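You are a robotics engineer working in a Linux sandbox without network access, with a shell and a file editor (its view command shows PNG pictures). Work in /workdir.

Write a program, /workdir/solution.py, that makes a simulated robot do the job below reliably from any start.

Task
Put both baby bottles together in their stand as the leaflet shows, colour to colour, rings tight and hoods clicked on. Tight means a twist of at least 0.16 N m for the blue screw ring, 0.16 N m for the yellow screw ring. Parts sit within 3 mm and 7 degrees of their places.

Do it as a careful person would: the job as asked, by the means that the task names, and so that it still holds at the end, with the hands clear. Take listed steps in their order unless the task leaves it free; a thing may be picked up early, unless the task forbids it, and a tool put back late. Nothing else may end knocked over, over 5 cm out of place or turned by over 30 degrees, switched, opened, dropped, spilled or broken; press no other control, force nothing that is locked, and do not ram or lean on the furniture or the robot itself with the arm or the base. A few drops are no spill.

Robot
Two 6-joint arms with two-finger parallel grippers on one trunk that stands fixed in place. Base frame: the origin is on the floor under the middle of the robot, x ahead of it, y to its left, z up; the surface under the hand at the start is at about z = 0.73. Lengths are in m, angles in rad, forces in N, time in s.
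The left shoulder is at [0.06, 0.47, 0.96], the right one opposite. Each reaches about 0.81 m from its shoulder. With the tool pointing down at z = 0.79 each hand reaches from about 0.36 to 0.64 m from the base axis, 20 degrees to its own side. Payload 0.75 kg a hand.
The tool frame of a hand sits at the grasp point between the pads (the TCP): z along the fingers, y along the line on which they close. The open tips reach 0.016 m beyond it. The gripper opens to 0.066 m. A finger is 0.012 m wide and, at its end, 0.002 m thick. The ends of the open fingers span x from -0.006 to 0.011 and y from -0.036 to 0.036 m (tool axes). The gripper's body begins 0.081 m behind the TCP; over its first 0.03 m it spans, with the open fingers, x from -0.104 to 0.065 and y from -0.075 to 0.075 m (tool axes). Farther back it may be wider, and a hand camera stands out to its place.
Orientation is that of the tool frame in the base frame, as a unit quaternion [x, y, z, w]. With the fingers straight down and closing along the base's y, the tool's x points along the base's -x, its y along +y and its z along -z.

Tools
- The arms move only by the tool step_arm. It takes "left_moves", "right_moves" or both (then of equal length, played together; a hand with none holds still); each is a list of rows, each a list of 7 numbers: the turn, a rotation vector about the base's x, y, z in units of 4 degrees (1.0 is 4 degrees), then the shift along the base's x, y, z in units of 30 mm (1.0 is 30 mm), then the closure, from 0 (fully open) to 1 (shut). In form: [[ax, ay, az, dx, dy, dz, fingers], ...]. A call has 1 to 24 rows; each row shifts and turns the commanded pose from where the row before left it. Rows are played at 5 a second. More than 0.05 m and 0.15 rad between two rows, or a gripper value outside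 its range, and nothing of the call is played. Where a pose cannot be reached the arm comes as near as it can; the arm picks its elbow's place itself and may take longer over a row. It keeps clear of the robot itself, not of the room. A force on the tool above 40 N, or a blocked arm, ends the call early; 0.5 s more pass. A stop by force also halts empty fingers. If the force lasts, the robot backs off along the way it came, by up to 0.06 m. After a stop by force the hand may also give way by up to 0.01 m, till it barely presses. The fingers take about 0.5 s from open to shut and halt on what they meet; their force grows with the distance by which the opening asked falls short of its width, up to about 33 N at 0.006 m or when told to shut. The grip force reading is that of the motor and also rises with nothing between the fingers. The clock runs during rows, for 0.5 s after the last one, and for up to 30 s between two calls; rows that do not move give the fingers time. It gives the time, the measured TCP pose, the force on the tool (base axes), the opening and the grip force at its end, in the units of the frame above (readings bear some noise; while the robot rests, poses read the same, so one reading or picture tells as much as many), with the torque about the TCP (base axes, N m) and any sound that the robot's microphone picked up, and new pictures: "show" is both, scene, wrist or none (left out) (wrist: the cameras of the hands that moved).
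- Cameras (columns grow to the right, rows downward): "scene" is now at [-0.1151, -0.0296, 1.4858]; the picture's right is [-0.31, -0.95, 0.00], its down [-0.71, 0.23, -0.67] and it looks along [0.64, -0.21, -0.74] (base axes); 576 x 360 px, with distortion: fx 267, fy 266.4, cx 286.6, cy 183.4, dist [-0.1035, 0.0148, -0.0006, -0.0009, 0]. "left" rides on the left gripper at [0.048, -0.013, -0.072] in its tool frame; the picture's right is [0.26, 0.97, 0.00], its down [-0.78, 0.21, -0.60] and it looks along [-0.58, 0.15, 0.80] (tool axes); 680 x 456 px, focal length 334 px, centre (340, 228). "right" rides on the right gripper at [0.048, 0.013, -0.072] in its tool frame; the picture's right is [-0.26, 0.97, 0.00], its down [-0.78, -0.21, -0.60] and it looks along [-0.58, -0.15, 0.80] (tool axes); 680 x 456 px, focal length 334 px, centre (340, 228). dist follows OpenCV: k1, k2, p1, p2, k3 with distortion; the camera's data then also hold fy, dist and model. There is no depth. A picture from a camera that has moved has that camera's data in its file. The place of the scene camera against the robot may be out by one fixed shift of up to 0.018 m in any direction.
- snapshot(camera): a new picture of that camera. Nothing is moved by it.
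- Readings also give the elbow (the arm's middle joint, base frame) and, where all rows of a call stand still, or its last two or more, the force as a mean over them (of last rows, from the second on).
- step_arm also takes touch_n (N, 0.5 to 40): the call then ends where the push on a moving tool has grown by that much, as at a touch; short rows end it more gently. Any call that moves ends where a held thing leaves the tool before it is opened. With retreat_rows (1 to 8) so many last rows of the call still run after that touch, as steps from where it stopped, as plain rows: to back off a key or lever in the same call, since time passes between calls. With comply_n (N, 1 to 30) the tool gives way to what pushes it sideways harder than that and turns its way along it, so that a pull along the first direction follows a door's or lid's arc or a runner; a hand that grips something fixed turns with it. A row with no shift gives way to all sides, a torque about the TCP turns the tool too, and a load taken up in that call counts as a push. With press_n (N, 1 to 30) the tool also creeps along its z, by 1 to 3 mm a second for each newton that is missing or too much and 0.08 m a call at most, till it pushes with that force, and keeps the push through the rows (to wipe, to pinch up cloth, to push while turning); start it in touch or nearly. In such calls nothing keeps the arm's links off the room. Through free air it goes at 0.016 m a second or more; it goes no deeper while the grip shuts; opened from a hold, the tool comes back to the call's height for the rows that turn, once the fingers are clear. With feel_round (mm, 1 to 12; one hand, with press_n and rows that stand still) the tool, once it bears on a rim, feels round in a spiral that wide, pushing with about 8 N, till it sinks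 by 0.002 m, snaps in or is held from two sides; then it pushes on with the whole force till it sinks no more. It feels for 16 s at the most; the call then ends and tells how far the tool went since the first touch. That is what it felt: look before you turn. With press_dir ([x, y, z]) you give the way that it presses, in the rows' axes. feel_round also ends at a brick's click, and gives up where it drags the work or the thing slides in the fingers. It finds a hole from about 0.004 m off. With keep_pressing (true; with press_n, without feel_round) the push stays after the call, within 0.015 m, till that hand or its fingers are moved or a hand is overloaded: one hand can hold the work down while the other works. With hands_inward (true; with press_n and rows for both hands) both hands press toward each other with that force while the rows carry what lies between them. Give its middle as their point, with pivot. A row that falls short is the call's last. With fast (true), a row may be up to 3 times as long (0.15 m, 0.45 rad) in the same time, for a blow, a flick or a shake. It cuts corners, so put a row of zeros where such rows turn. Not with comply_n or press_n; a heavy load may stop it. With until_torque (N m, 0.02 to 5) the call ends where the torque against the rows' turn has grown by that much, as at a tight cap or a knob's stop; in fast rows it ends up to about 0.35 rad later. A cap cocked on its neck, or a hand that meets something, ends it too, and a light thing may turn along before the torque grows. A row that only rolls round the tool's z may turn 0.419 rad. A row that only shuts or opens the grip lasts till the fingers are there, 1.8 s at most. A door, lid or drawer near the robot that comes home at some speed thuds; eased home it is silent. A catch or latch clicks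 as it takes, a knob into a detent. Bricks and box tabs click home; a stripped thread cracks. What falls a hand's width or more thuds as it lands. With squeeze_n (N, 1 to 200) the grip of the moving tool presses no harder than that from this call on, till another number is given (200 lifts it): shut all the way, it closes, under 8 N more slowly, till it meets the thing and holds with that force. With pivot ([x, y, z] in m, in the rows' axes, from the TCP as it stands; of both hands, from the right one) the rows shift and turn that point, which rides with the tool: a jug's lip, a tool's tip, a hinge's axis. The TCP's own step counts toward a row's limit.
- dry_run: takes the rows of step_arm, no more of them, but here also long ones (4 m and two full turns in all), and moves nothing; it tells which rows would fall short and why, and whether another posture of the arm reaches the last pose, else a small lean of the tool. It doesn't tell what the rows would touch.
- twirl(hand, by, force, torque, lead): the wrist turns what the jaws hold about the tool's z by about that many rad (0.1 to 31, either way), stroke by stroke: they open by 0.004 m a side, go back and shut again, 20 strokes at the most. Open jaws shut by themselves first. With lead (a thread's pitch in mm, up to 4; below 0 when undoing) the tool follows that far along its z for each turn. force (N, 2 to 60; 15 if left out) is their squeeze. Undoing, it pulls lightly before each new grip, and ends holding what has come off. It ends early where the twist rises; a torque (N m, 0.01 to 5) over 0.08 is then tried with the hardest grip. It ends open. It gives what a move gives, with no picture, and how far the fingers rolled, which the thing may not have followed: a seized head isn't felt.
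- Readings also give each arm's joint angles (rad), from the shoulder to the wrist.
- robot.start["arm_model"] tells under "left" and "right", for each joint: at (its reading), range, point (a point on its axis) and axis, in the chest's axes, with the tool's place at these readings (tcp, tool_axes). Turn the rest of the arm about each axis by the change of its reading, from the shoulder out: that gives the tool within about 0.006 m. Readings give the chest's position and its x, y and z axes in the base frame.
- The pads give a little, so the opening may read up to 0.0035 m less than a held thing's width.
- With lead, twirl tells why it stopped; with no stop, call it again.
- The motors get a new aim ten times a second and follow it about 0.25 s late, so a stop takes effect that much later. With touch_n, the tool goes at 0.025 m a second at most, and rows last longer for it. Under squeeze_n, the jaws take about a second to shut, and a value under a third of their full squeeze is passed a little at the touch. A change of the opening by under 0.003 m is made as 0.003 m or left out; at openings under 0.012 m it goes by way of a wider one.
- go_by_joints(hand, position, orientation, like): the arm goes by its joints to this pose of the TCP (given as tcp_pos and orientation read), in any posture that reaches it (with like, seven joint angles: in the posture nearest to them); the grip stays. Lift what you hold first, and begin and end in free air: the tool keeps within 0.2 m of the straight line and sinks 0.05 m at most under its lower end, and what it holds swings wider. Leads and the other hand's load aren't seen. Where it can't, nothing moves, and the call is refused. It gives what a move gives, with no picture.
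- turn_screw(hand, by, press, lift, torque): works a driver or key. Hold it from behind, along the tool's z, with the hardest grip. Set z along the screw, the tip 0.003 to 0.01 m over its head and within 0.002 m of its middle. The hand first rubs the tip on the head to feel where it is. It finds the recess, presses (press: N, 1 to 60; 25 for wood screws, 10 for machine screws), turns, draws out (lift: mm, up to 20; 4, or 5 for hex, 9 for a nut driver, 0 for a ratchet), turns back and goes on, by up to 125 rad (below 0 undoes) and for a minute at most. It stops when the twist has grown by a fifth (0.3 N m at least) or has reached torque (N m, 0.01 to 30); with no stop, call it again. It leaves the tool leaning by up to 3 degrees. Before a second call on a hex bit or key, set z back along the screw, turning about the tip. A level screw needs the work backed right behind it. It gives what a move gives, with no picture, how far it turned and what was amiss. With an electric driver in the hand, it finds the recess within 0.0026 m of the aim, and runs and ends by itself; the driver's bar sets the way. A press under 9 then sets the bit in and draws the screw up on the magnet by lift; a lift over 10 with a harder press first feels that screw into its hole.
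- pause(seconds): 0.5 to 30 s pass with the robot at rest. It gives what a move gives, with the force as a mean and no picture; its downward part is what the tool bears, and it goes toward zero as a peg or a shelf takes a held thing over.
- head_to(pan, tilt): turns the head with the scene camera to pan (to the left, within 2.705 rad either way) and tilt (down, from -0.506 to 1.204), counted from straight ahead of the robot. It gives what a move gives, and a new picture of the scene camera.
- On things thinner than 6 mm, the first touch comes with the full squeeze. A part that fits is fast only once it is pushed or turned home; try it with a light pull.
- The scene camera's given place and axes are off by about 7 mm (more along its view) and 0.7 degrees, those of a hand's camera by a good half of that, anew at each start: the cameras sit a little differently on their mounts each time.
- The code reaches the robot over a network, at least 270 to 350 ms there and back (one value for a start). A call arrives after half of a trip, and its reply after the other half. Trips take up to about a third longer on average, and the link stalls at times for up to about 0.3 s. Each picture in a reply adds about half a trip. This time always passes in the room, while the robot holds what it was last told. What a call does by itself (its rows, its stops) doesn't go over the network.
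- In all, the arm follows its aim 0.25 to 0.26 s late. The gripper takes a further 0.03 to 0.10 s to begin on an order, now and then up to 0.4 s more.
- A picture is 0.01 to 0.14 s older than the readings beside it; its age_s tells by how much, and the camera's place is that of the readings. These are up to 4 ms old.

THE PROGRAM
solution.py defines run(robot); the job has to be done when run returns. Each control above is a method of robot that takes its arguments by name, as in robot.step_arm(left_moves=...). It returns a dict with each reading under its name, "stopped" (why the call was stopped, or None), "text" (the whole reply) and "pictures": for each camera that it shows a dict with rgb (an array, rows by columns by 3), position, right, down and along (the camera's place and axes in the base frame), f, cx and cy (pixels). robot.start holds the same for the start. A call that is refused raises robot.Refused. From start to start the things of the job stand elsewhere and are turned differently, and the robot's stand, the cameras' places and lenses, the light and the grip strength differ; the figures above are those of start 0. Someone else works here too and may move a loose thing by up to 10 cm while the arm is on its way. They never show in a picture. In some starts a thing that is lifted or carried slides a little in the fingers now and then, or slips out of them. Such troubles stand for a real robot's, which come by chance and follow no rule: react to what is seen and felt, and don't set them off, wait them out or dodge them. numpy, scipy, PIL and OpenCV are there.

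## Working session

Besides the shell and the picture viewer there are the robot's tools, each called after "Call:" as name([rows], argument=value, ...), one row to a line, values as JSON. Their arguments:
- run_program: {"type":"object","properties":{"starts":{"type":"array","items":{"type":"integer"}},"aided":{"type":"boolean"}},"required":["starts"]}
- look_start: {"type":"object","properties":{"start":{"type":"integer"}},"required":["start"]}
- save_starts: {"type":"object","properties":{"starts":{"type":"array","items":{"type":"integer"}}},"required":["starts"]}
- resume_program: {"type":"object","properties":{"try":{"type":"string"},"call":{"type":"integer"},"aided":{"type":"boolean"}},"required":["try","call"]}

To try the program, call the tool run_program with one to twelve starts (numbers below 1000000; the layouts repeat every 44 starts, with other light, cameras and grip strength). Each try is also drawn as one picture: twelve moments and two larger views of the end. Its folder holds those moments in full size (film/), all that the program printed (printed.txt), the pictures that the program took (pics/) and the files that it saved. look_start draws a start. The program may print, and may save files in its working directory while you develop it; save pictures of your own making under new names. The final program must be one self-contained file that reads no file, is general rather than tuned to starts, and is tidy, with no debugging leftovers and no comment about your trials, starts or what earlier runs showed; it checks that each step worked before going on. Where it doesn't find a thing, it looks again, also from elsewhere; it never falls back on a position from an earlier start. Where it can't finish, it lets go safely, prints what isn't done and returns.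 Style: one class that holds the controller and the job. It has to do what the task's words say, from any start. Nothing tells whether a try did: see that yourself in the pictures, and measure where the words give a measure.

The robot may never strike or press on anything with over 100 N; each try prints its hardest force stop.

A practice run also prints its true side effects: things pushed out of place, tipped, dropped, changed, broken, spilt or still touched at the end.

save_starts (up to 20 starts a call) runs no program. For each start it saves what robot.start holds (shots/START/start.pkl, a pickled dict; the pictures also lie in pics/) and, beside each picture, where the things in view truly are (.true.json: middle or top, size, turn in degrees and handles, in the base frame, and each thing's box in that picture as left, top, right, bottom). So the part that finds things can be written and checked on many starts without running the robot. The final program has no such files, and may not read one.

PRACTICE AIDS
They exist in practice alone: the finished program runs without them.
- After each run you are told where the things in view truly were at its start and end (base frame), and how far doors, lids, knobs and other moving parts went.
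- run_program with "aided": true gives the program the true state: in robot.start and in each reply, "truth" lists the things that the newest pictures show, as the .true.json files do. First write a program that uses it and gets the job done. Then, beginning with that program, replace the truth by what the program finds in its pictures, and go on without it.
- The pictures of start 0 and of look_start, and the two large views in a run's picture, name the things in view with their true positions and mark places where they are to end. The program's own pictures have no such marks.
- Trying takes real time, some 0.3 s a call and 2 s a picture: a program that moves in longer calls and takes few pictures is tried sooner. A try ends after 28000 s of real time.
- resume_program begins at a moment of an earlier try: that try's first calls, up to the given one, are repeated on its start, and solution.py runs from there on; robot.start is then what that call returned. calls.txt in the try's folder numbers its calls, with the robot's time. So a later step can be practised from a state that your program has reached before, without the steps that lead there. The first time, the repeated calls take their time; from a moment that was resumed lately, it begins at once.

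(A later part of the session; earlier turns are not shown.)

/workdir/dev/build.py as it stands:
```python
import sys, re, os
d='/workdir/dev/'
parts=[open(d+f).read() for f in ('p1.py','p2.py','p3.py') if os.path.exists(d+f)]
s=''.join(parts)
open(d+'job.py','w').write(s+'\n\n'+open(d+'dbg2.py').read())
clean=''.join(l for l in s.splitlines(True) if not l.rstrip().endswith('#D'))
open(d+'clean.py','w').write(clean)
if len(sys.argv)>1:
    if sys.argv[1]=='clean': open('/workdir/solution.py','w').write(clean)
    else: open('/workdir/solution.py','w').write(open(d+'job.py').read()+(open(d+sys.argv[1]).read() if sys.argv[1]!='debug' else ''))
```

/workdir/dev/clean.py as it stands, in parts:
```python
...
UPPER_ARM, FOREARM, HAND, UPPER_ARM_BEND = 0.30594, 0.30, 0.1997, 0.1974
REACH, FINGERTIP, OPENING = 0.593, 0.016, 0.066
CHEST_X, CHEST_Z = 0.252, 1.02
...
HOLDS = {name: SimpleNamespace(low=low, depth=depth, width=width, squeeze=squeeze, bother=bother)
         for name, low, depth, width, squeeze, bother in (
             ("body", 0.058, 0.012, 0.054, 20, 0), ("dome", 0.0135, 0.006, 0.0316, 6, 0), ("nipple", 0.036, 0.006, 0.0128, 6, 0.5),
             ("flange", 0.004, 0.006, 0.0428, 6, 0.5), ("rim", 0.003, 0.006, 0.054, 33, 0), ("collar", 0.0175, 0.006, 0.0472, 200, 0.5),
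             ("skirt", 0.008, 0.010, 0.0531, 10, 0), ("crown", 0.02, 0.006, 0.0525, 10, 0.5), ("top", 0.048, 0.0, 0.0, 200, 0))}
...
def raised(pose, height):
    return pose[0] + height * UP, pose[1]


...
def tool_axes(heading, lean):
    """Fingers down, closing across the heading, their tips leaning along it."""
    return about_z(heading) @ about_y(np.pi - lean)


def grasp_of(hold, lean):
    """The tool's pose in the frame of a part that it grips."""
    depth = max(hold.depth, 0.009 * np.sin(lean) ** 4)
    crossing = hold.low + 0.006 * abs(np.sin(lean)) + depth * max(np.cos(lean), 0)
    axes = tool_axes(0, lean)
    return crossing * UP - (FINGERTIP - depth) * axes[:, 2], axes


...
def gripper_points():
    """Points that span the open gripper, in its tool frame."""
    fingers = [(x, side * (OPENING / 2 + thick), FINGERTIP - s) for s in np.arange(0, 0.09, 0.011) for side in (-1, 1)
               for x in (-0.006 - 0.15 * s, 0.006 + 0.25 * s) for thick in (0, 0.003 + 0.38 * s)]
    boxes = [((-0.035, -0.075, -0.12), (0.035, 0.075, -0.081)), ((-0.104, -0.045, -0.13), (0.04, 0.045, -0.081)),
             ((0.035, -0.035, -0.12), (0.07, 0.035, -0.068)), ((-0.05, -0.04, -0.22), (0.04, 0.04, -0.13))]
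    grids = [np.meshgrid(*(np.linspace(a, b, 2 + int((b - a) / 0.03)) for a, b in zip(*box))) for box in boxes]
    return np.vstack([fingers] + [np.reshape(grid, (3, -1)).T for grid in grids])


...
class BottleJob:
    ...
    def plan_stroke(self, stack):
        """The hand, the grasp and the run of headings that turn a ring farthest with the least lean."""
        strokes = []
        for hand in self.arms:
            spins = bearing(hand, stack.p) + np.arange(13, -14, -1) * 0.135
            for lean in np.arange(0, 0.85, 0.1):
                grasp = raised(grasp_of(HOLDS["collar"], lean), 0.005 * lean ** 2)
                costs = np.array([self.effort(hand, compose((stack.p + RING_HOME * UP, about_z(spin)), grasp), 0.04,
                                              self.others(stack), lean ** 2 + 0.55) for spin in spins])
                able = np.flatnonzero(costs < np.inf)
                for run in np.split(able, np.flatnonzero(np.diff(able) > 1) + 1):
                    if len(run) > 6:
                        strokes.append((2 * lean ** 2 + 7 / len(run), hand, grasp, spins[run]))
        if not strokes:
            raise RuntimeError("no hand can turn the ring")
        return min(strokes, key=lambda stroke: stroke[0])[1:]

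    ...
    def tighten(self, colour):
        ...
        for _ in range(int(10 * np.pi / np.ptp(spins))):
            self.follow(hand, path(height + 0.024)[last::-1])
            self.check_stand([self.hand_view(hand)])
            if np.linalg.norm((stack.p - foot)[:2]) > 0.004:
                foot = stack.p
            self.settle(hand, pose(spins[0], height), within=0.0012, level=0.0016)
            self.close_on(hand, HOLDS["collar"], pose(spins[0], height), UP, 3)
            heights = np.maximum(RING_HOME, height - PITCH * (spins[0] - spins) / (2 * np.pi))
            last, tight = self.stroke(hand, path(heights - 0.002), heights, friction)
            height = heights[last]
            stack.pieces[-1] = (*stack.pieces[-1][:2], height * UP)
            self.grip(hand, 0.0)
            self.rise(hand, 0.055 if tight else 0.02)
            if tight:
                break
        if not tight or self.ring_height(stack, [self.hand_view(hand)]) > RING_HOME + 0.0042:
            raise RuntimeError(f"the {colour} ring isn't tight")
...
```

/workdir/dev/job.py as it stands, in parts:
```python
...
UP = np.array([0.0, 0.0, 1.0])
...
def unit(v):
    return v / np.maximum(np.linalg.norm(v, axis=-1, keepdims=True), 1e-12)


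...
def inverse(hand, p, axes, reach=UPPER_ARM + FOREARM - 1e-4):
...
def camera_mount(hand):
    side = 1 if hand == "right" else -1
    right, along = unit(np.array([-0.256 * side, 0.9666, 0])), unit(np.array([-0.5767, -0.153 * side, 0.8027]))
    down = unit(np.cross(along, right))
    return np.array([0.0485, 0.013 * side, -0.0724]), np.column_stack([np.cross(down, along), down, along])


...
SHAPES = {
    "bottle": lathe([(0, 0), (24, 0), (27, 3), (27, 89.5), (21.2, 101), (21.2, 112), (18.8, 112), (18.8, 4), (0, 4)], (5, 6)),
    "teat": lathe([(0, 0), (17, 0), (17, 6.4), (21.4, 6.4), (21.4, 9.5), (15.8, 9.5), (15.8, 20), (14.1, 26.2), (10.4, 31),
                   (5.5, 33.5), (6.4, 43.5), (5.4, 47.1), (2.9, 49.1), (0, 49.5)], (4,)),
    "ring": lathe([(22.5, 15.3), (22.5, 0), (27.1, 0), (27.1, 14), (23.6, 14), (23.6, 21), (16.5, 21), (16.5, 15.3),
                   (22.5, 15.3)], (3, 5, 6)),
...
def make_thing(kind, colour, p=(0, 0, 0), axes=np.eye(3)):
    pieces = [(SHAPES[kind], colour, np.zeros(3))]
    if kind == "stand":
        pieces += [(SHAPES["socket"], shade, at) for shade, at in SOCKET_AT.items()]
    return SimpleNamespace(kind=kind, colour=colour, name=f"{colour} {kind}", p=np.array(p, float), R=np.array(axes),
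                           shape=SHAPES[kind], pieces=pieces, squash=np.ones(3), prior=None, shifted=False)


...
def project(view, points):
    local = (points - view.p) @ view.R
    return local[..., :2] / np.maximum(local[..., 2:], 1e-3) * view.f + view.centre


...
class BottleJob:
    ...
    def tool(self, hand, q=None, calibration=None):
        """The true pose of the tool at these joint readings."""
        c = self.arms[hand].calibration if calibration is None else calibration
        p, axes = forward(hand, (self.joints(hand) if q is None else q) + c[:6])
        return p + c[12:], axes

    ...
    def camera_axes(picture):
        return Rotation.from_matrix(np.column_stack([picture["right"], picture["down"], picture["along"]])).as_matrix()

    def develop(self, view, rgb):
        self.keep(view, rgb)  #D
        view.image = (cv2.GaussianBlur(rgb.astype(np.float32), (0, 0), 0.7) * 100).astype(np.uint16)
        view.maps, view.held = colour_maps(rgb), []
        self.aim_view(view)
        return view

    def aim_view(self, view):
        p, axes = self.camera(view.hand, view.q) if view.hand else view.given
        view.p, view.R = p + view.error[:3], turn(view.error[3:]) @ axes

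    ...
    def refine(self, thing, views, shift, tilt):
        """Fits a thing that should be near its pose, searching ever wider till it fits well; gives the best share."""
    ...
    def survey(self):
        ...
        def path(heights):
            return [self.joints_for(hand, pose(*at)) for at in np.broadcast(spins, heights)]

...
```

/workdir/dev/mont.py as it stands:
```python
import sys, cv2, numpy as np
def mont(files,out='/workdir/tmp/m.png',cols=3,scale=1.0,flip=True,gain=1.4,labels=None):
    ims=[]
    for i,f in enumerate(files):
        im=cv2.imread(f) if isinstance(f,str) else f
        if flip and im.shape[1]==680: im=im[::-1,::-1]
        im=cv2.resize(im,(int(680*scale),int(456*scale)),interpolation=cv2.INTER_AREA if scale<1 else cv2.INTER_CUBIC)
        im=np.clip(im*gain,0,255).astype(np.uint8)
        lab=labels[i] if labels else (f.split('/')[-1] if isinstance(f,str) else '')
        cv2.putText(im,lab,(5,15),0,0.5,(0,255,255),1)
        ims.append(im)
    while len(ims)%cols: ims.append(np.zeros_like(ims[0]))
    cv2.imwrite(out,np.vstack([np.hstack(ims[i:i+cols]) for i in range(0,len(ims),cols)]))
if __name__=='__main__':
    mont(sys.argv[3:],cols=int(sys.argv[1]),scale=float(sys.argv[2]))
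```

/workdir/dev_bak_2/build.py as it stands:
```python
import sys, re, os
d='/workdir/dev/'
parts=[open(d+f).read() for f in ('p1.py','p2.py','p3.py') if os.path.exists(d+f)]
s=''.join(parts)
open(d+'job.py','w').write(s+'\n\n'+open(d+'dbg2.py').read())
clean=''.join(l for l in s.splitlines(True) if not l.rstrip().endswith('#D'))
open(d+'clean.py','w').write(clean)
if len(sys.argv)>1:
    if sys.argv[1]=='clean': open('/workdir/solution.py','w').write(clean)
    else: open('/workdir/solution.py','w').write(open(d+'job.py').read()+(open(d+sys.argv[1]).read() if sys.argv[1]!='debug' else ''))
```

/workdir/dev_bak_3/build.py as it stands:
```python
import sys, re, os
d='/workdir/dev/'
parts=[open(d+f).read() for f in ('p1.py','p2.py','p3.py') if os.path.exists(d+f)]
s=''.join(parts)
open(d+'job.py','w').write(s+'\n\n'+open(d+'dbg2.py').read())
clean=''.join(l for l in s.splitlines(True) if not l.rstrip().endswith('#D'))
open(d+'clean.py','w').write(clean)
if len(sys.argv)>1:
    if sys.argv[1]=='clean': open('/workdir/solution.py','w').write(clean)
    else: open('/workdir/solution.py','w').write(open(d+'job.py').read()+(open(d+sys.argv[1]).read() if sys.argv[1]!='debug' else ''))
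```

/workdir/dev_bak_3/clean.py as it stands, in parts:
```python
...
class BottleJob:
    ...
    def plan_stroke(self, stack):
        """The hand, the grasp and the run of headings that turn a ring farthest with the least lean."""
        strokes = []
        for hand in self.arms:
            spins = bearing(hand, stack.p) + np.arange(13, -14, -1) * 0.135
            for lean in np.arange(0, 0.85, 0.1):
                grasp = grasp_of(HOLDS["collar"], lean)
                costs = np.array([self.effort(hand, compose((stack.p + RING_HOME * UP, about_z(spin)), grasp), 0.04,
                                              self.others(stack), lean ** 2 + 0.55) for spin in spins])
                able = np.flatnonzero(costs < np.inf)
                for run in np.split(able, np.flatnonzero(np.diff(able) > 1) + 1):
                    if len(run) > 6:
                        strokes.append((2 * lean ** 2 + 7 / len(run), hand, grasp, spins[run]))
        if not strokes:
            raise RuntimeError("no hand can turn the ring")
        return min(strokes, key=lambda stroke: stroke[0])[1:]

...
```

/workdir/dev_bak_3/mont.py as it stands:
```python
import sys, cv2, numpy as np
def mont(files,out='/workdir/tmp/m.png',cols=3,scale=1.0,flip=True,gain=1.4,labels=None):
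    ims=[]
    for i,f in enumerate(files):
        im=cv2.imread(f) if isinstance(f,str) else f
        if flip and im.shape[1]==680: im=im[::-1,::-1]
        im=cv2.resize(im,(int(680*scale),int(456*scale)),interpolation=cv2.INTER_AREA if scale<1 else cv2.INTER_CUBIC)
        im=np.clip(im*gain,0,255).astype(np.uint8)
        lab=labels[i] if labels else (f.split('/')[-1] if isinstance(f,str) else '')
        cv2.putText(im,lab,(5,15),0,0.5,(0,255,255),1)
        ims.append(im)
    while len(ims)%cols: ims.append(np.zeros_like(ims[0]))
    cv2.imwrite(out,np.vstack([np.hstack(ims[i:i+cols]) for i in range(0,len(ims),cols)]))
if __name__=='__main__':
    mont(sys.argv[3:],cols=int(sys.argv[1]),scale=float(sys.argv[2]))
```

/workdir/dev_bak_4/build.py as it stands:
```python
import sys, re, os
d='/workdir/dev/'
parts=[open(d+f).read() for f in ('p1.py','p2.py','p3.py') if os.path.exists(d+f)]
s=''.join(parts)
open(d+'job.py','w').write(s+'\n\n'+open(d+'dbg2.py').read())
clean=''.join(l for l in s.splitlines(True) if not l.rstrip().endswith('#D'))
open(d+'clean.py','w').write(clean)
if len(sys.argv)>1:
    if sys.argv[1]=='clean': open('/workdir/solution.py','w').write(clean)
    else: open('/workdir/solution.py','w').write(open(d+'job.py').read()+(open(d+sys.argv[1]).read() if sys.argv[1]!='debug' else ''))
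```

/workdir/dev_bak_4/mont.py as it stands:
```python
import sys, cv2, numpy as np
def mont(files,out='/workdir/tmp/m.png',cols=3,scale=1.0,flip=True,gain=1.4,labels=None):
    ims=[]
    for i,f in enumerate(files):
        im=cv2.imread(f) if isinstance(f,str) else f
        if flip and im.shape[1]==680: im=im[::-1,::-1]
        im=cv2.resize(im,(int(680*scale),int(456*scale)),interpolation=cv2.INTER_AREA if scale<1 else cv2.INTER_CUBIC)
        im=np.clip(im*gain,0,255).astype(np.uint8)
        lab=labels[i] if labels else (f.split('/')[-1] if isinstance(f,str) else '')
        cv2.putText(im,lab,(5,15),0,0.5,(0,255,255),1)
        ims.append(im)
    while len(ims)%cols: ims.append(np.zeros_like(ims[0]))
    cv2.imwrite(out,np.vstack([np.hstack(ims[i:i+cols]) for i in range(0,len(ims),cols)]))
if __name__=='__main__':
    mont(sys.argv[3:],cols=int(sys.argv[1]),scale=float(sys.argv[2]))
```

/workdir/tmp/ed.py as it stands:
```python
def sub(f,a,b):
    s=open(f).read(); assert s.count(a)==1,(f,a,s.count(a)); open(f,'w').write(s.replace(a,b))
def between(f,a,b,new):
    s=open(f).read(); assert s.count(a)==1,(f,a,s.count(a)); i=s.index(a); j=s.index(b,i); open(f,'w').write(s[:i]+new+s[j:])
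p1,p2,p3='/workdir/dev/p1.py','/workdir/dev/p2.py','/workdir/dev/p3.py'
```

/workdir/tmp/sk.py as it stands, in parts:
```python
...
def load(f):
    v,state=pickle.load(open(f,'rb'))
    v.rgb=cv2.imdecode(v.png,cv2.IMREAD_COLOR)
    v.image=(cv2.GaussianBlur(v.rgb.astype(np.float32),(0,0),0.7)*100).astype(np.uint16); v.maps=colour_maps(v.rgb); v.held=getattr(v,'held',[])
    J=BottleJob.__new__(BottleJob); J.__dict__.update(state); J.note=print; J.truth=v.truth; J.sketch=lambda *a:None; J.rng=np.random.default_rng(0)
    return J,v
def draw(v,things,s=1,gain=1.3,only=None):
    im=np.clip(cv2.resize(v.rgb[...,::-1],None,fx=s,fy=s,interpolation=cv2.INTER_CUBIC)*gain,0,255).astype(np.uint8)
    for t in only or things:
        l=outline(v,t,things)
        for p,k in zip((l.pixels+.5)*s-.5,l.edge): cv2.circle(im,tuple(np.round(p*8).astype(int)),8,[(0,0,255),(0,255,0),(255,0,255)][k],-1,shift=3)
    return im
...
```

Call:
resume_program(try="043_start38", call=420, aided=true)

```text
start 38: the program ran to its end; ended at 1063 s after 8 calls; force stops 0; side effects: blue ring is still touched; picture: runs/044_start38/film.png
truly, at the start (base frame, m): blue baby bottle middle [0.57, 0.171, 0.796], turned 149.0 degrees; bottle teat middle [0.599, -0.067, 0.764], turned 82.0 degrees; yellow baby bottle middle [0.532, -0.236, 0.796], turned -15.0 degrees; bottle teat middle [0.413, -0.361, 0.76], turned 82.0 degrees; blue screw ring middle [0.362, -0.119, 0.75], turned 82.0 degrees; blue bottle hood middle [0.367, 0.15, 0.764], turned 88.0 degrees; yellow screw ring middle [0.448, 0.089, 0.75], turned 118.0 degrees; yellow bottle hood middle [0.53, -0.359, 0.761], turned 66.0 degrees; green draining board middle [0.47, -0.065, 0.735], turned -90.0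 degrees; bottle stand middle [0.5, -0.065, 0.759], turned -90.0 degrees
truly, at the end (base frame, m): blue baby bottle middle [0.507, -0.011, 0.804], turned 115.0 degrees; bottle teat middle [0.507, -0.01, 0.879], turned 47.0 degrees; yellow baby bottle middle [0.504, -0.121, 0.804], turned -17.0 degrees; bottle teat middle [0.504, -0.121, 0.878], turned -175.0 degrees; blue screw ring middle [0.508, -0.011, 0.859], turned 33.0 degrees; blue bottle hood middle [0.367, 0.15, 0.764], turned 88.0 degrees; yellow screw ring middle [0.448, 0.089, 0.75], turned 118.0 degrees; yellow bottle hood middle [0.53, -0.359, 0.76], turned 66.0 degrees; bottle stand middle [0.505, -0.066, 0.759], turned -92.0 degrees; green draining board middle [0.47, -0.065, 0.735], turned -90.0 degrees; bottle leaflet middle [0.781, -0.099, 0.863], turned -103.0 degrees
0 [507.9 -17.9 887. ] [ 0.091  0.38  -0.92 ] [-1.2, -0.8, 2.9] 0.066 0.0 [('y bottle', [0.508, -0.011, 0.804], 0, 120.0), ('rew ring', [0.508, -0.011, 0.859], 0, 38.0), ('le stand', [0.505, -0.066, 0.759], 0, -92.0)]
0.2 [508.6 -17.2 887. ] [ 0.096  0.381 -0.92 ] [1.6, 1.9, 2.1] 0.053 0.1 [('y bottle', [0.508, -0.011, 0.804], 0, 120.0), ('rew ring', [0.508, -0.011, 0.859], 0, 38.0), ('le stand', [0.505, -0.066, 0.759], 0, -92.0)]
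0.25 [507.7 -17.3 885.9] [ 0.09   0.382 -0.92 ] [0.5, 2.6, 1.9] 0.049 0.0 [('y bottle', [0.508, -0.011, 0.804], 0, 120.0), ('rew ring', [0.508, -0.011, 0.859], 0, 38.0), ('le stand', [0.505, -0.066, 0.759], 0, -92.0)]
0.3 [508.4 -17.3 884.8] [ 0.091  0.383 -0.919] [4.3, 3.6, 3.6] 0.0469 3.0 [('y bottle', [0.507, -0.009, 0.804], 1, 115.0), ('rew ring', [0.508, -0.008, 0.86], 1, 33.0), ('le stand', [0.505, -0.066, 0.759], 0, -92.0)]
0.35 [507.8 -19.4 884.5] [ 0.086  0.374 -0.923] [-8.8, -7.5, 0.4] 0.0463 19.1 [('y bottle', [0.507, -0.01, 0.804], 1, 115.0), ('rew ring', [0.507, -0.01, 0.859], 1, 33.0), ('le stand', [0.505, -0.066, 0.759], 0, -92.0)]
0.4 [507.8 -19.5 884.5] [ 0.085  0.375 -0.923] [-9.4, -7.6, -0.2] 0.0461 28.6 [('y bottle', [0.507, -0.01, 0.804], 1, 115.0), ('rew ring', [0.507, -0.011, 0.859], 1, 33.0), ('le stand', [0.505, -0.066, 0.759], 0, -92.0)]
0.5 [507.8 -19.6 884.5] [ 0.085  0.375 -0.923] [-8.3, -6.4, 0.3] 0.0461 28.4 [('y bottle', [0.507, -0.011, 0.804], 1, 115.0), ('rew ring', [0.507, -0.011, 0.859], 1, 33.0), ('le stand', [0.505, -0.066, 0.759], 0, -92.0)]
0.7 [507.9 -19.6 884.6] [ 0.085  0.375 -0.923] [-7.2, -6.0, 0.5] 0.0461 28.8 [('y bottle', [0.507, -0.011, 0.804], 1, 115.0), ('rew ring', [0.508, -0.011, 0.859], 1, 33.0), ('le stand', [0.505, -0.066, 0.759], 0, -92.0)]
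```

```bash
cd /workdir; ls runs/044_start38/pics | head -30; python3 - <<'E'
import cv2,glob,numpy as np
fs=sorted(glob.glob('runs/044_start38/pics/*right.png'))
print(fs)
ims=[cv2.resize(cv2.imread(f)[120:456,130:570],None,fx=1.8,fy=1.8,interpolation=cv2.INTER_CUBIC) for f in (fs[-8],fs[-6],fs[-5],fs[-1])]
cv2.imwrite('tmp/m.png',np.clip(np.vstack([np.hstack(ims[:2]),np.hstack(ims[2:])])*1.5,0,255).astype(np.uint8))
E
```

```text
475_right.json
475_right.png
475_scene.json
475_scene.png
476_right.json
476_right.png
476_scene.json
476_scene.png
477_right.json
477_right.png
477_scene.json
477_scene.png
478_right.json
478_right.png
478_scene.json
478_scene.png
479_right.json
479_right.png
479_scene.json
479_scene.png
480_right.json
480_right.png
480_scene.json
480_scene.png
481_right.json
481_right.png
481_scene.json
481_scene.png
482_right.json
482_right.png
['runs/044_start38/pics/475_right.png', 'runs/044_start38/pics/476_right.png', 'runs/044_start38/pics/477_right.png', 'runs/044_start38/pics/478_right.png', 'runs/044_start38/pics/479_right.png', 'runs/044_start38/pics/480_right.png', 'runs/044_start38/pics/481_right.png', 'runs/044_start38/pics/482_right.png']
```

View /workdir/tmp/m.png

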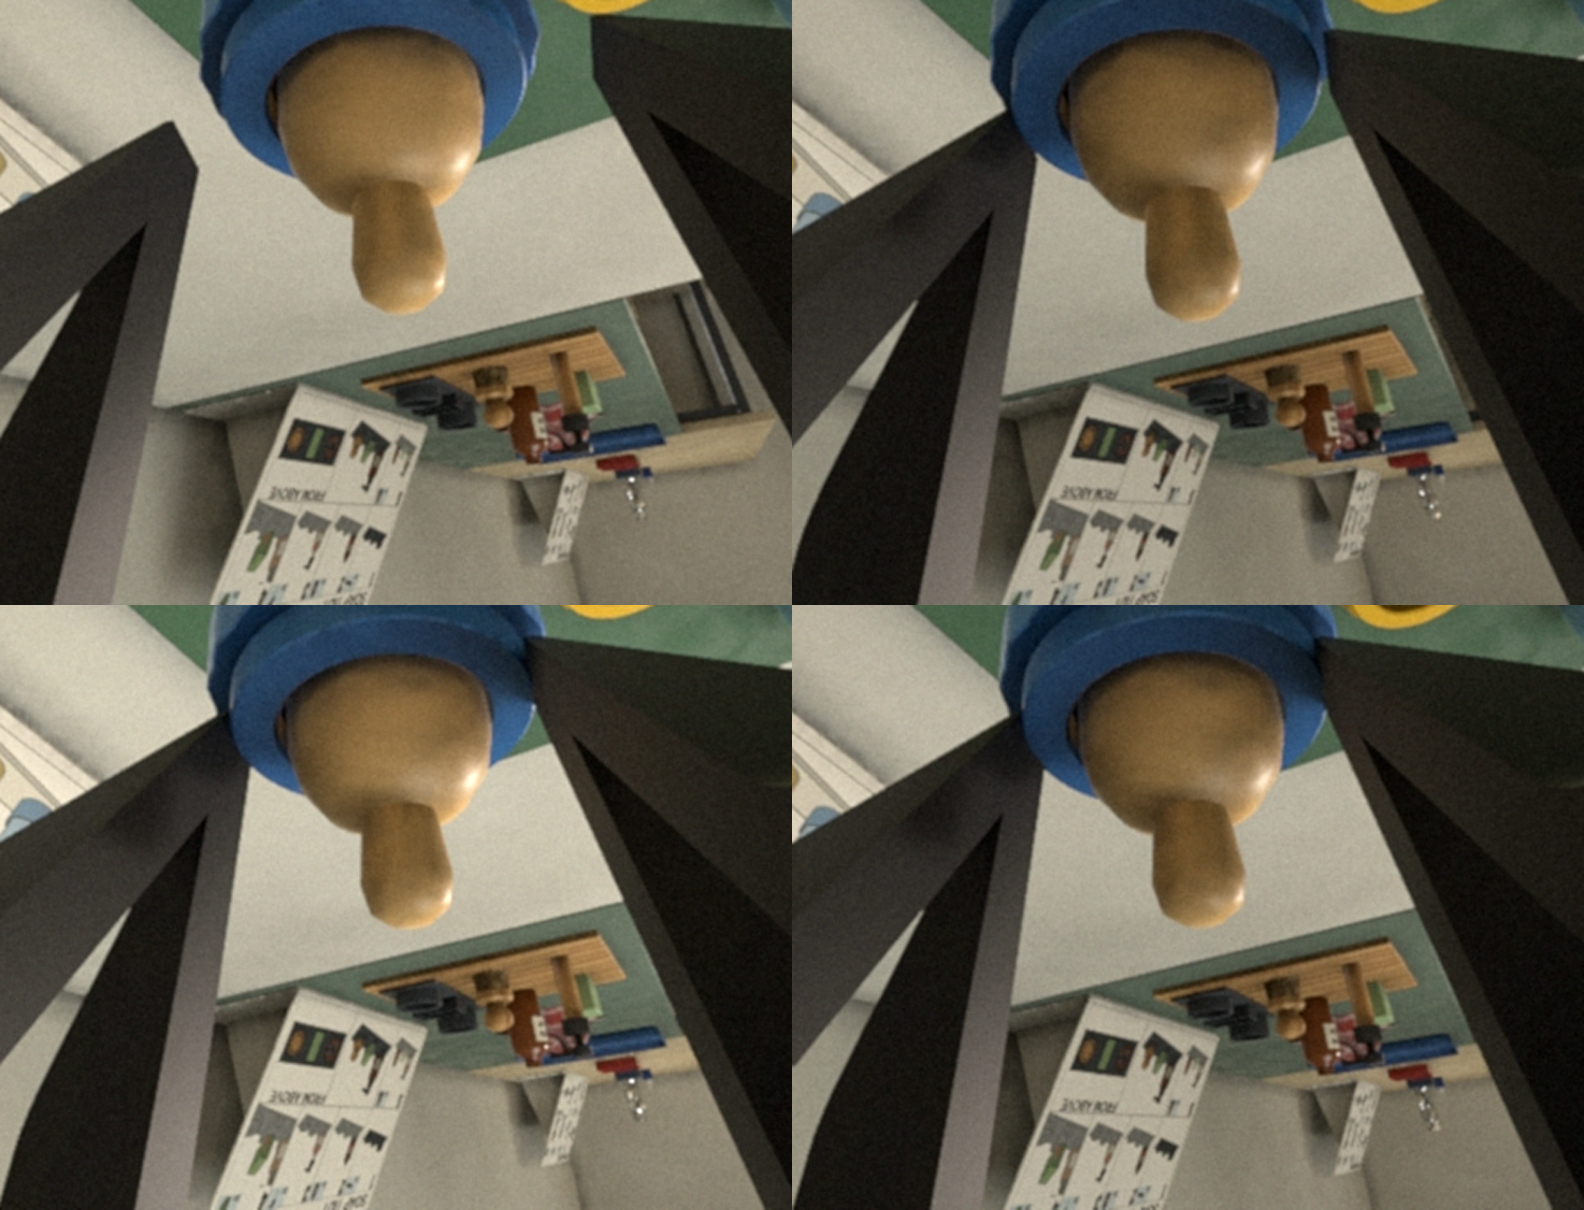

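```bash
cd /workdir; cat > tmp/ft.py <<'E'
import sys; sys.path.insert(0,'dev'); sys.path.insert(0,'tmp')
from job import *
import json, sk
J,v0=sk.load('runs/043_start38/dbg/0418_stand.pkl')
c=J.arms['right'].calibration; print(np.round(c*1000,1))
ims=[]
for n,w in ((475,.066),(477,.049),(482,.0461)):
    rgb=cv2.imread(f'runs/044_start38/pics/{n}_right.png')[...,::-1].copy(); d=json.load(open(f'runs/044_start38/pics/{n}_right.json'))
    off,mount=camera_mount('right')
    ax=J.camera_axes(d)@mount.T; p=np.array(d['position'])-ax@off
    v=SimpleNamespace(hand='right',f=d['f'],centre=np.array([d['cx'],d['cy']])-.5,error=np.zeros(6),q=inverse('right',p,ax))
    J.keep=lambda *a:None; J.develop(v,rgb); v.rgb=rgb
    st=J.stacks['blue']
    top=make_thing('ring','blue',st.p+.101*UP); top.pieces.append((SHAPES['teat'],'tan',np.array([0,0,.0048])))
    J.things=[top]
    print(J.refine(top,[v],0.003,0.003))
    T=J.tool('right',v.q)
    print('stack',np.round(top.p-st.p,4))
    pts=np.array([(x,s*w/2,.016) for s in (-1,1) for x in (-.006,.006)])
    W=pts@T[1].T+T[0]
    fw=unit(T[1][:,2]*[1,1,0]); print('corners fwd,side,z',np.round(np.column_stack([(W-top.p)@fw,(W-top.p)@T[1][:,1],(W-top.p)[:,2]])*1000,1))
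    im=sk.draw(v,[top],2,1.6)
    for q in project(v,W): cv2.circle(im,tuple(np.round((q+.5)*2-.5).astype(int)),3,(0,255,255),-1)
    ims.append(im[100:620,300:1160])
cv2.imwrite('tmp/m.png',np.vstack(ims))
E
python3 tmp/ft.py
```

```text
[  0.2  -0.2  -2.5 -20.8  -2.4  14.6  -1.4  -1.2   3.9   1.9  -1.6   0.4  -2.9   0.7  -0.9]
0.8489583333333334
stack [ 0.0006 -0.0003  0.1006]
corners fwd,side,z [[  8.5 -32.9  24.2]
 [ -2.5 -32.9  19.5]
 [  8.4  33.1  24.1]
 [ -2.6  33.1  19.5]]
0.842391304347826
stack [ 0.0005 -0.0002  0.1003]
corners fwd,side,z [[  8.8 -24.6  23.3]
 [ -2.2 -24.6  18.6]
 [  8.8  24.4  23.3]
 [ -2.2  24.4  18.6]]
0.7828571428571428
stack [0.0011 0.0009 0.0989]
corners fwd,side,z [[  5.3 -23.4  23.4]
 [ -5.8 -23.4  18.8]
 [  5.7  22.7  23.6]
 [ -5.4  22.7  19. ]]
```

View /workdir/tmp/m.png

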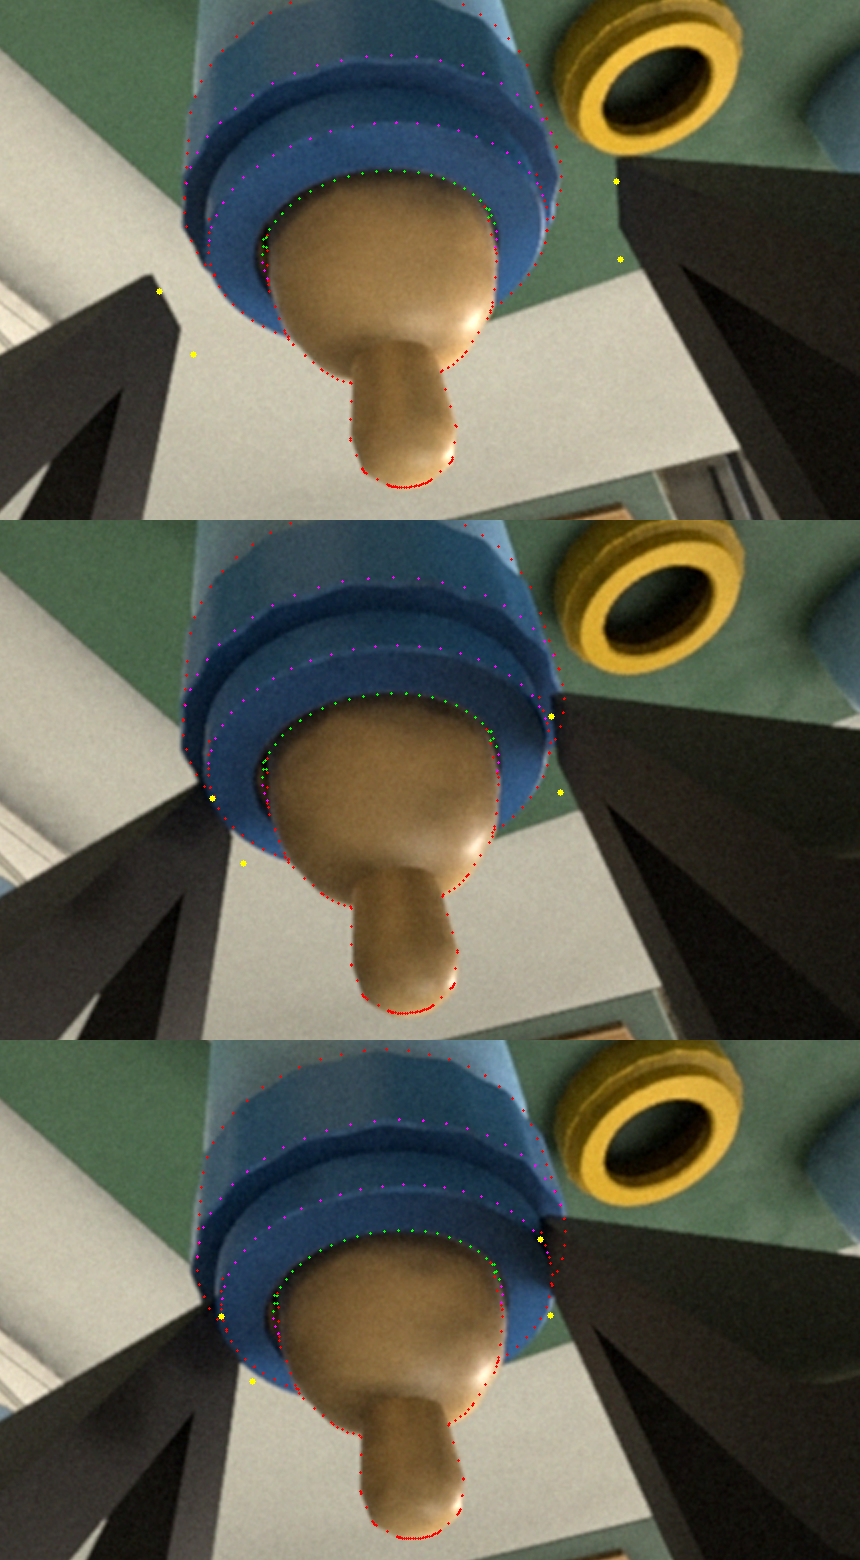

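```bash
cd /workdir; cat > tmp/ft2.py <<'E'
import sys; sys.path.insert(0,'dev'); sys.path.insert(0,'tmp')
from job import *
import json, sk
from mont import mont
ims=[];labels=[]
for run in ['037_start0','037_start41','037_start7','037_start20','038_start9','038_start27','038_start34','038_start42']:
    scene,views=pickle.load(open(f'runs/{run}/survey.pkl','rb'))
    import glob
    f=sorted(glob.glob(f'runs/{run}/dbg/0*.pkl'))[0]; J,_=sk.load(f)
    for hand in ('right','left'):
        vs=[v for v in views if v.hand==hand]
        rgb=np.max([cv2.GaussianBlur(cv2.imdecode(v.png,cv2.IMREAD_COLOR),(0,0),.6) for v in vs],0)
        v=vs[0]; v.error=np.zeros(6); J.aim_view(v); T=J.tool(hand,v.q)
        for s in (-1,1):
            pts=np.array([(x,s*.033,.016) for x in (-.006,.006,-.001,.011)])
            px=project(v,pts@T[1].T+T[0]); c=np.round(px[:2].mean(0)).astype(int)-[0,6]
            im=cv2.resize(rgb[c[1]-40:c[1]+40,c[0]-25:c[0]+25,::-1],None,fx=4,fy=4,interpolation=cv2.INTER_CUBIC)
            for q,col in zip(px,[(0,255,255)]*2+[(0,0,255)]*2): cv2.circle(im,tuple(np.round((q-c+[25,40]+.5)*4-.5).astype(int)),3,col,-1)
            ims.append(im); labels.append(run[4:]+hand[0])
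        print(run,hand,np.round(J.arms[hand].calibration[6:12]*1000,1))
mont(ims,cols=8,scale=1.0,gain=1.3,labels=labels)
E
python3 tmp/ft2.py
```

```text
037_start0 right [ 0.5 -0.1 -2.   0.3  1.   0. ]
037_start0 left [ -1.8  -2.7   3.4 -11.4  -3.9   1.4]
037_start41 right [ 1.9 -1.8 -3.3 -2.1 -2.9  0.4]
037_start41 left [ 0.7  3.  -3.7 -4.4  5.4  0.5]
037_start7 right [ 0.3  1.5 -4.  -0.3  3.8  0.2]
037_start7 left [-0.7  3.7  2.   6.   3.3  0.6]
037_start20 right [-1.2 -4.9  3.6  1.7 -3.3  0.6]
037_start20 left [-3.   2.3  1.2  2.6  6.5 -1.1]
038_start9 right [-0.6 -2.7 -5.7  2.6  0.   0.9]
038_start9 left [ 3.   1.6 -2.7 -0.8 -1.6 -0.7]
038_start27 right [-0.3 -1.2  5.6 -1.3  5.3 -0.5]
038_start27 left [-1.   1.5  3.7 -2.8 -5.3 -0.4]
038_start34 right [-2.6  0.4  3.3 -3.2 -8.9 -0.3]
038_start34 left [ 0.5 -1.2 -2.6 -0.5 -2.7 -0.6]
038_start42 right [ 5.1  5.5 -0.6  0.6  7.  -0.8]
038_start42 left [-2.9  3.1  3.5  6.6 -0.1 -0.4]
```

View /workdir/tmp/m.png

```text
read_image /workdir/tmp/m.png failed: ret.returncode=1, ret.stderr=b'convert: the picture is 5440x1824 pixels; each side may be at most 4096\n'
```

```bash
cd /workdir; cat dev/mont.py; sed -i 's/^mont(ims.*/ims=[cv2.putText(np.clip(i*1.3,0,255).astype(np.uint8),l,(2,14),0,.5,(0,255,0)) for i,l in zip(ims,labels)]; cv2.imwrite("tmp\/m.png",np.vstack([np.hstack(ims[i:i+8]) for i in range(0,32,8)]))/' tmp/ft2.py; python3 tmp/ft2.py >/dev/null
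```

```text
import sys, cv2, numpy as np
def mont(files,out='/workdir/tmp/m.png',cols=3,scale=1.0,flip=True,gain=1.4,labels=None):
    ims=[]
    for i,f in enumerate(files):
        im=cv2.imread(f) if isinstance(f,str) else f
        if flip and im.shape[1]==680: im=im[::-1,::-1]
        im=cv2.resize(im,(int(680*scale),int(456*scale)),interpolation=cv2.INTER_AREA if scale<1 else cv2.INTER_CUBIC)
        im=np.clip(im*gain,0,255).astype(np.uint8)
        lab=labels[i] if labels else (f.split('/')[-1] if isinstance(f,str) else '')
        cv2.putText(im,lab,(5,15),0,0.5,(0,255,255),1)
        ims.append(im)
    while len(ims)%cols: ims.append(np.zeros_like(ims[0]))
    cv2.imwrite(out,np.vstack([np.hstack(ims[i:i+cols]) for i in range(0,len(ims),cols)]))
if __name__=='__main__':
    mont(sys.argv[3:],cols=int(sys.argv[1]),scale=float(sys.argv[2]))
```

View /workdir/tmp/m.png

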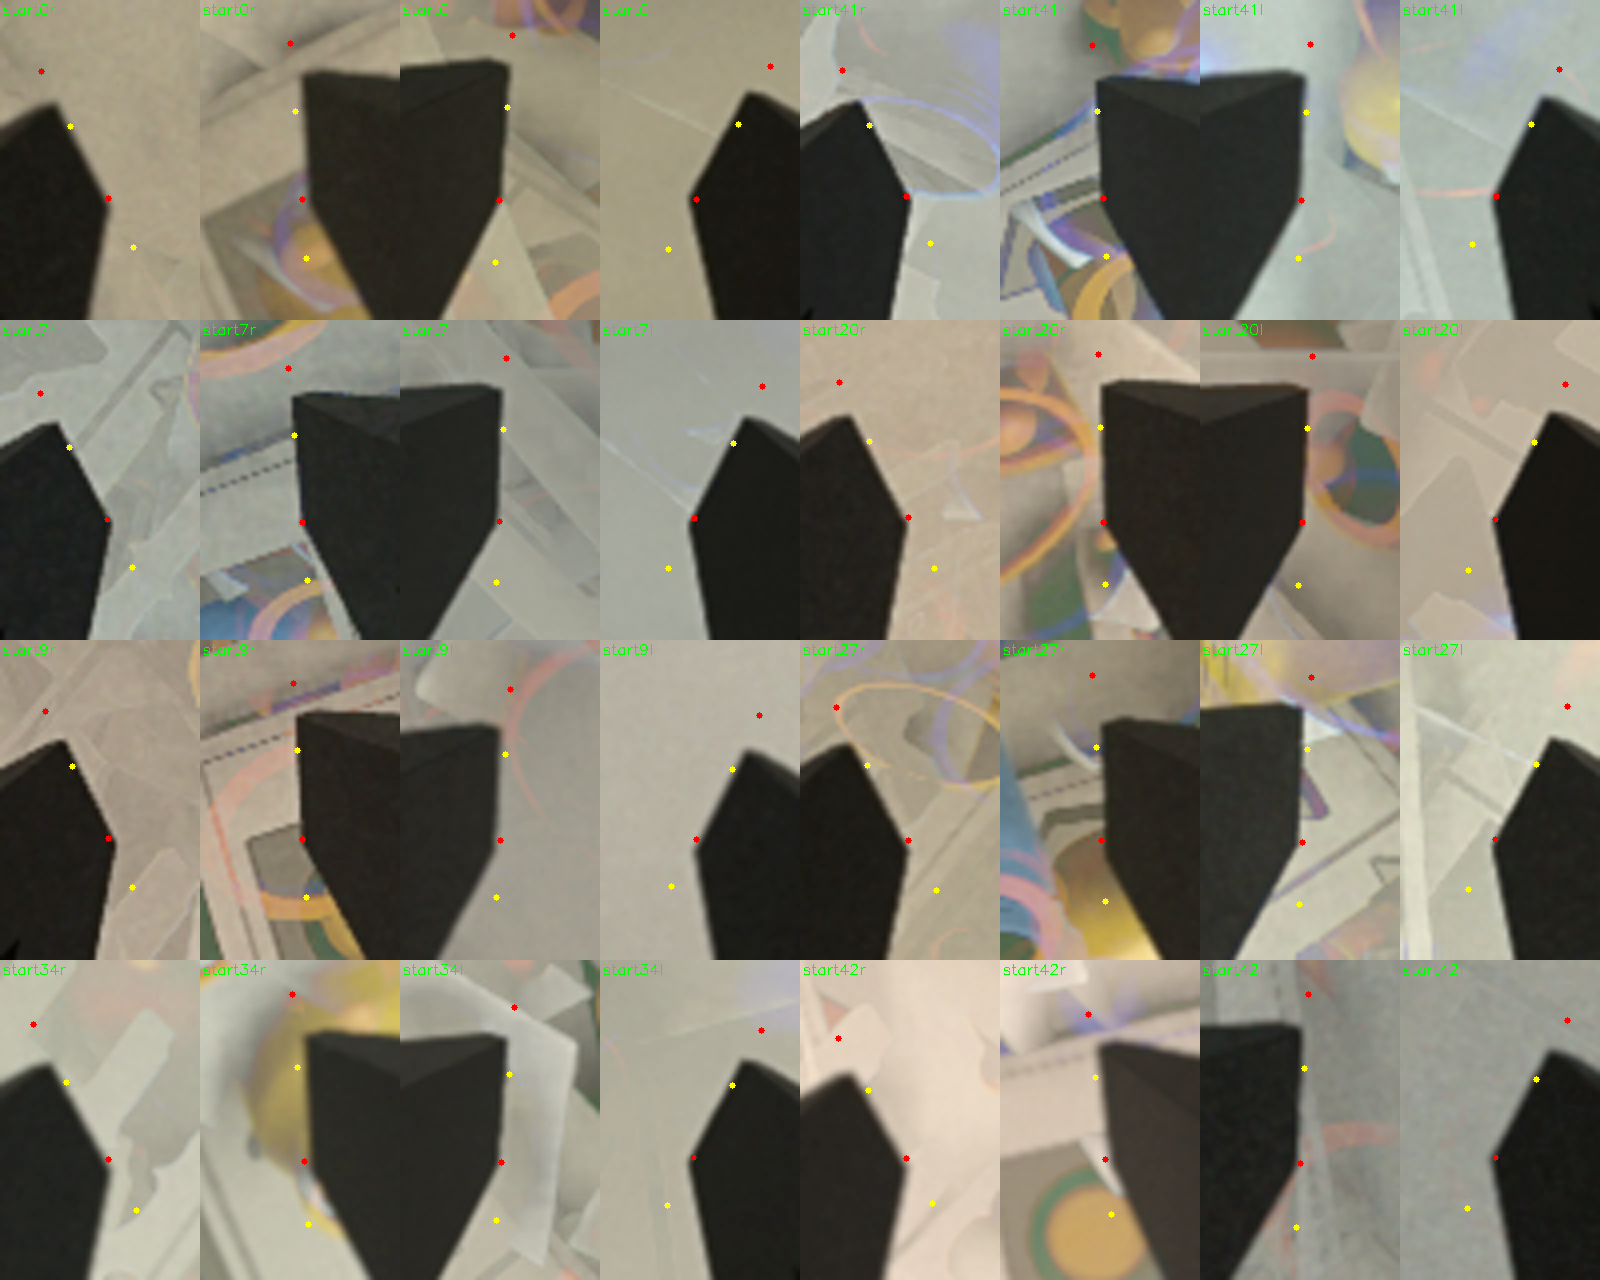

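```bash
cd /workdir; cat > tmp/e2.py <<'E'
import sys; sys.path.insert(0,'/workdir/tmp')
from ed import *
sub(p1,'("collar", 0.0175,','("collar", 0.017,')
sub(p3,'grasp = raised(grasp_of(HOLDS["collar"], lean), 0.005 * lean ** 2)','grasp = grasp_of(HOLDS["collar"], lean)')
sub(p1,'REACH, FINGERTIP, OPENING = 0.593, 0.016, 0.066','REACH, OPENING = 0.593, 0.066\nFINGERTIP, TIP_WIDTH = np.array([0.0037, 0.0, 0.016]), 0.01  # The middle of the fingers\' ends, in the tool frame.')
sub(p1,'''    crossing = hold.low + 0.006 * abs(np.sin(lean)) + depth * max(np.cos(lean), 0)
    axes = tool_axes(0, lean)
    return crossing * UP - (FINGERTIP - depth) * axes[:, 2], axes''','''    crossing = hold.low + TIP_WIDTH / 2 * abs(np.sin(lean)) + depth * max(np.cos(lean), 0)
    axes = tool_axes(0, lean)
    return crossing * UP + depth * axes[:, 2] - axes @ FINGERTIP, axes''')
sub(p1,'''    fingers = [(x, side * (OPENING / 2 + thick), FINGERTIP - s) for s in np.arange(0, 0.09, 0.011) for side in (-1, 1)
               for x in (-0.006 - 0.15 * s, 0.006 + 0.25 * s) for thick in (0, 0.003 + 0.38 * s)]''','''    fingers = [FINGERTIP + (edge * (TIP_WIDTH / 2 + 0.21 * s), side * (OPENING / 2 + thick), -s)
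               for s in np.arange(0, 0.09, 0.011) for side in (-1, 1) for edge in (-1, 1) for thick in (0, 0.003 + 0.38 * s)]''')
sub(p3,'path(heights - 0.002)','path(heights - 0.0015)')
E
python3 tmp/e2.py; grep -n FINGERTIP dev/p*.py | cut -c1-120; python3 dev/build.py debug; cat tmp/plan.py
```

```text
dev/p1.py:22:FINGERTIP, TIP_WIDTH = np.array([0.0037, 0.0, 0.016]), 0.01  # The middle of the fingers' ends, in the tool
dev/p1.py:134:    return crossing * UP + depth * axes[:, 2] - axes @ FINGERTIP, axes
dev/p1.py:174:    fingers = [FINGERTIP + (edge * (TIP_WIDTH / 2 + 0.21 * s), side * (OPENING / 2 + thick), -s)
import sys; sys.path.insert(0,'dev'); sys.path.insert(0,'tmp')
from job import *
from lay import truth
robot=SimpleNamespace(start=pickle.load(open('shots/0/start.pkl','rb')))
def world(i):
    J=BottleJob(robot); J.note=lambda t:None
    ts=truth(i); used=[]
    def find(kind,colour):
        for x in ts:
            if x['name'].endswith(TRUE_NAME[kind]) and (kind in('teat','stand','board') or x['name'].startswith(colour)) and not any(u['name']==x['name'] and np.linalg.norm(np.subtract(u['centre'],x['centre']))<.01 for u in used):
                used.append(x); return x
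    for t in [J.board,J.stand]+J.loose:
        x=find(t.kind,t.colour)
        if x is None: continue
        t.p=np.r_[x['centre'][:2],x['foot_top_z'][0]]
        if t.kind in('stand','board'): t.R=about_z(np.radians(x['yaw']+90))
        elif x['tilt']>5:
            t.R=about_z(-np.pi/2 if x['tilt']<40 else 0)@about_y(np.radians(x['tilt'])); t.p=np.array(x['centre'])-t.R[:,2]*t.shape.height/2
        J.things.append(t)
    J.loose=[t for t in J.loose if J.knows(t)]
    return J
if __name__=='__main__':
  for i in eval(sys.argv[1]):
    J=world(i); s=f'{i}: '; t0=time.process_time()
    for kind,colour in ORDER:
        if not any(p.kind==kind and p.colour in(colour,'tan') for p in J.loose) or (kind=='teat' and sum(p.kind=='teat' for p in J.loose)<2):
            t=make_thing(kind,'tan' if kind=='teat' else colour,[.3,-.55-.001*len(s),.73]); J.loose.append(t); J.things.append(t); s+='? '
    for kind,colour in ORDER:
            try:
                for leg in range(8):
                    part,bottle,early=J.next_part(kind,colour); part.shifted|=early
                    s+=('*' if early else '')+part.kind[0]+':'
                    (hand,grasp,hold),(part.p,part.R),_=J.plan(part,bottle,early)
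                    J.arms[hand].load,J.arms[hand].grasp,J.arms[hand].hold=part,grasp,hold
                    _,frame,seated=J.plan(part,bottle,early,hand); J.arms[hand].load=None; s+='!'*(hold.bother>0)
                    s+=f"{hand[0].upper()}{np.pi-tilt_of(grasp[1]):.1f}"+('' if seated else '> ')
                    part.p,part.R=frame
                    if seated: break
            except RuntimeError as e: s+='FAIL'; part=J.part_for(kind,colour)
            s+=' '; J.loose=[p for p in J.loose if p is not part]
            if kind=='bottle':
                part.p,part.R=J.seat(part,colour),np.eye(3); J.stacks[colour]=part; J.forget(part); J.things.append(part)
            else: J.forget(part); J.stacks[colour].pieces.append((part.shape,part.colour,PARTS[kind].seat*UP))
    print(s,f'{time.process_time()-t0:.0f}s',flush=True)
```

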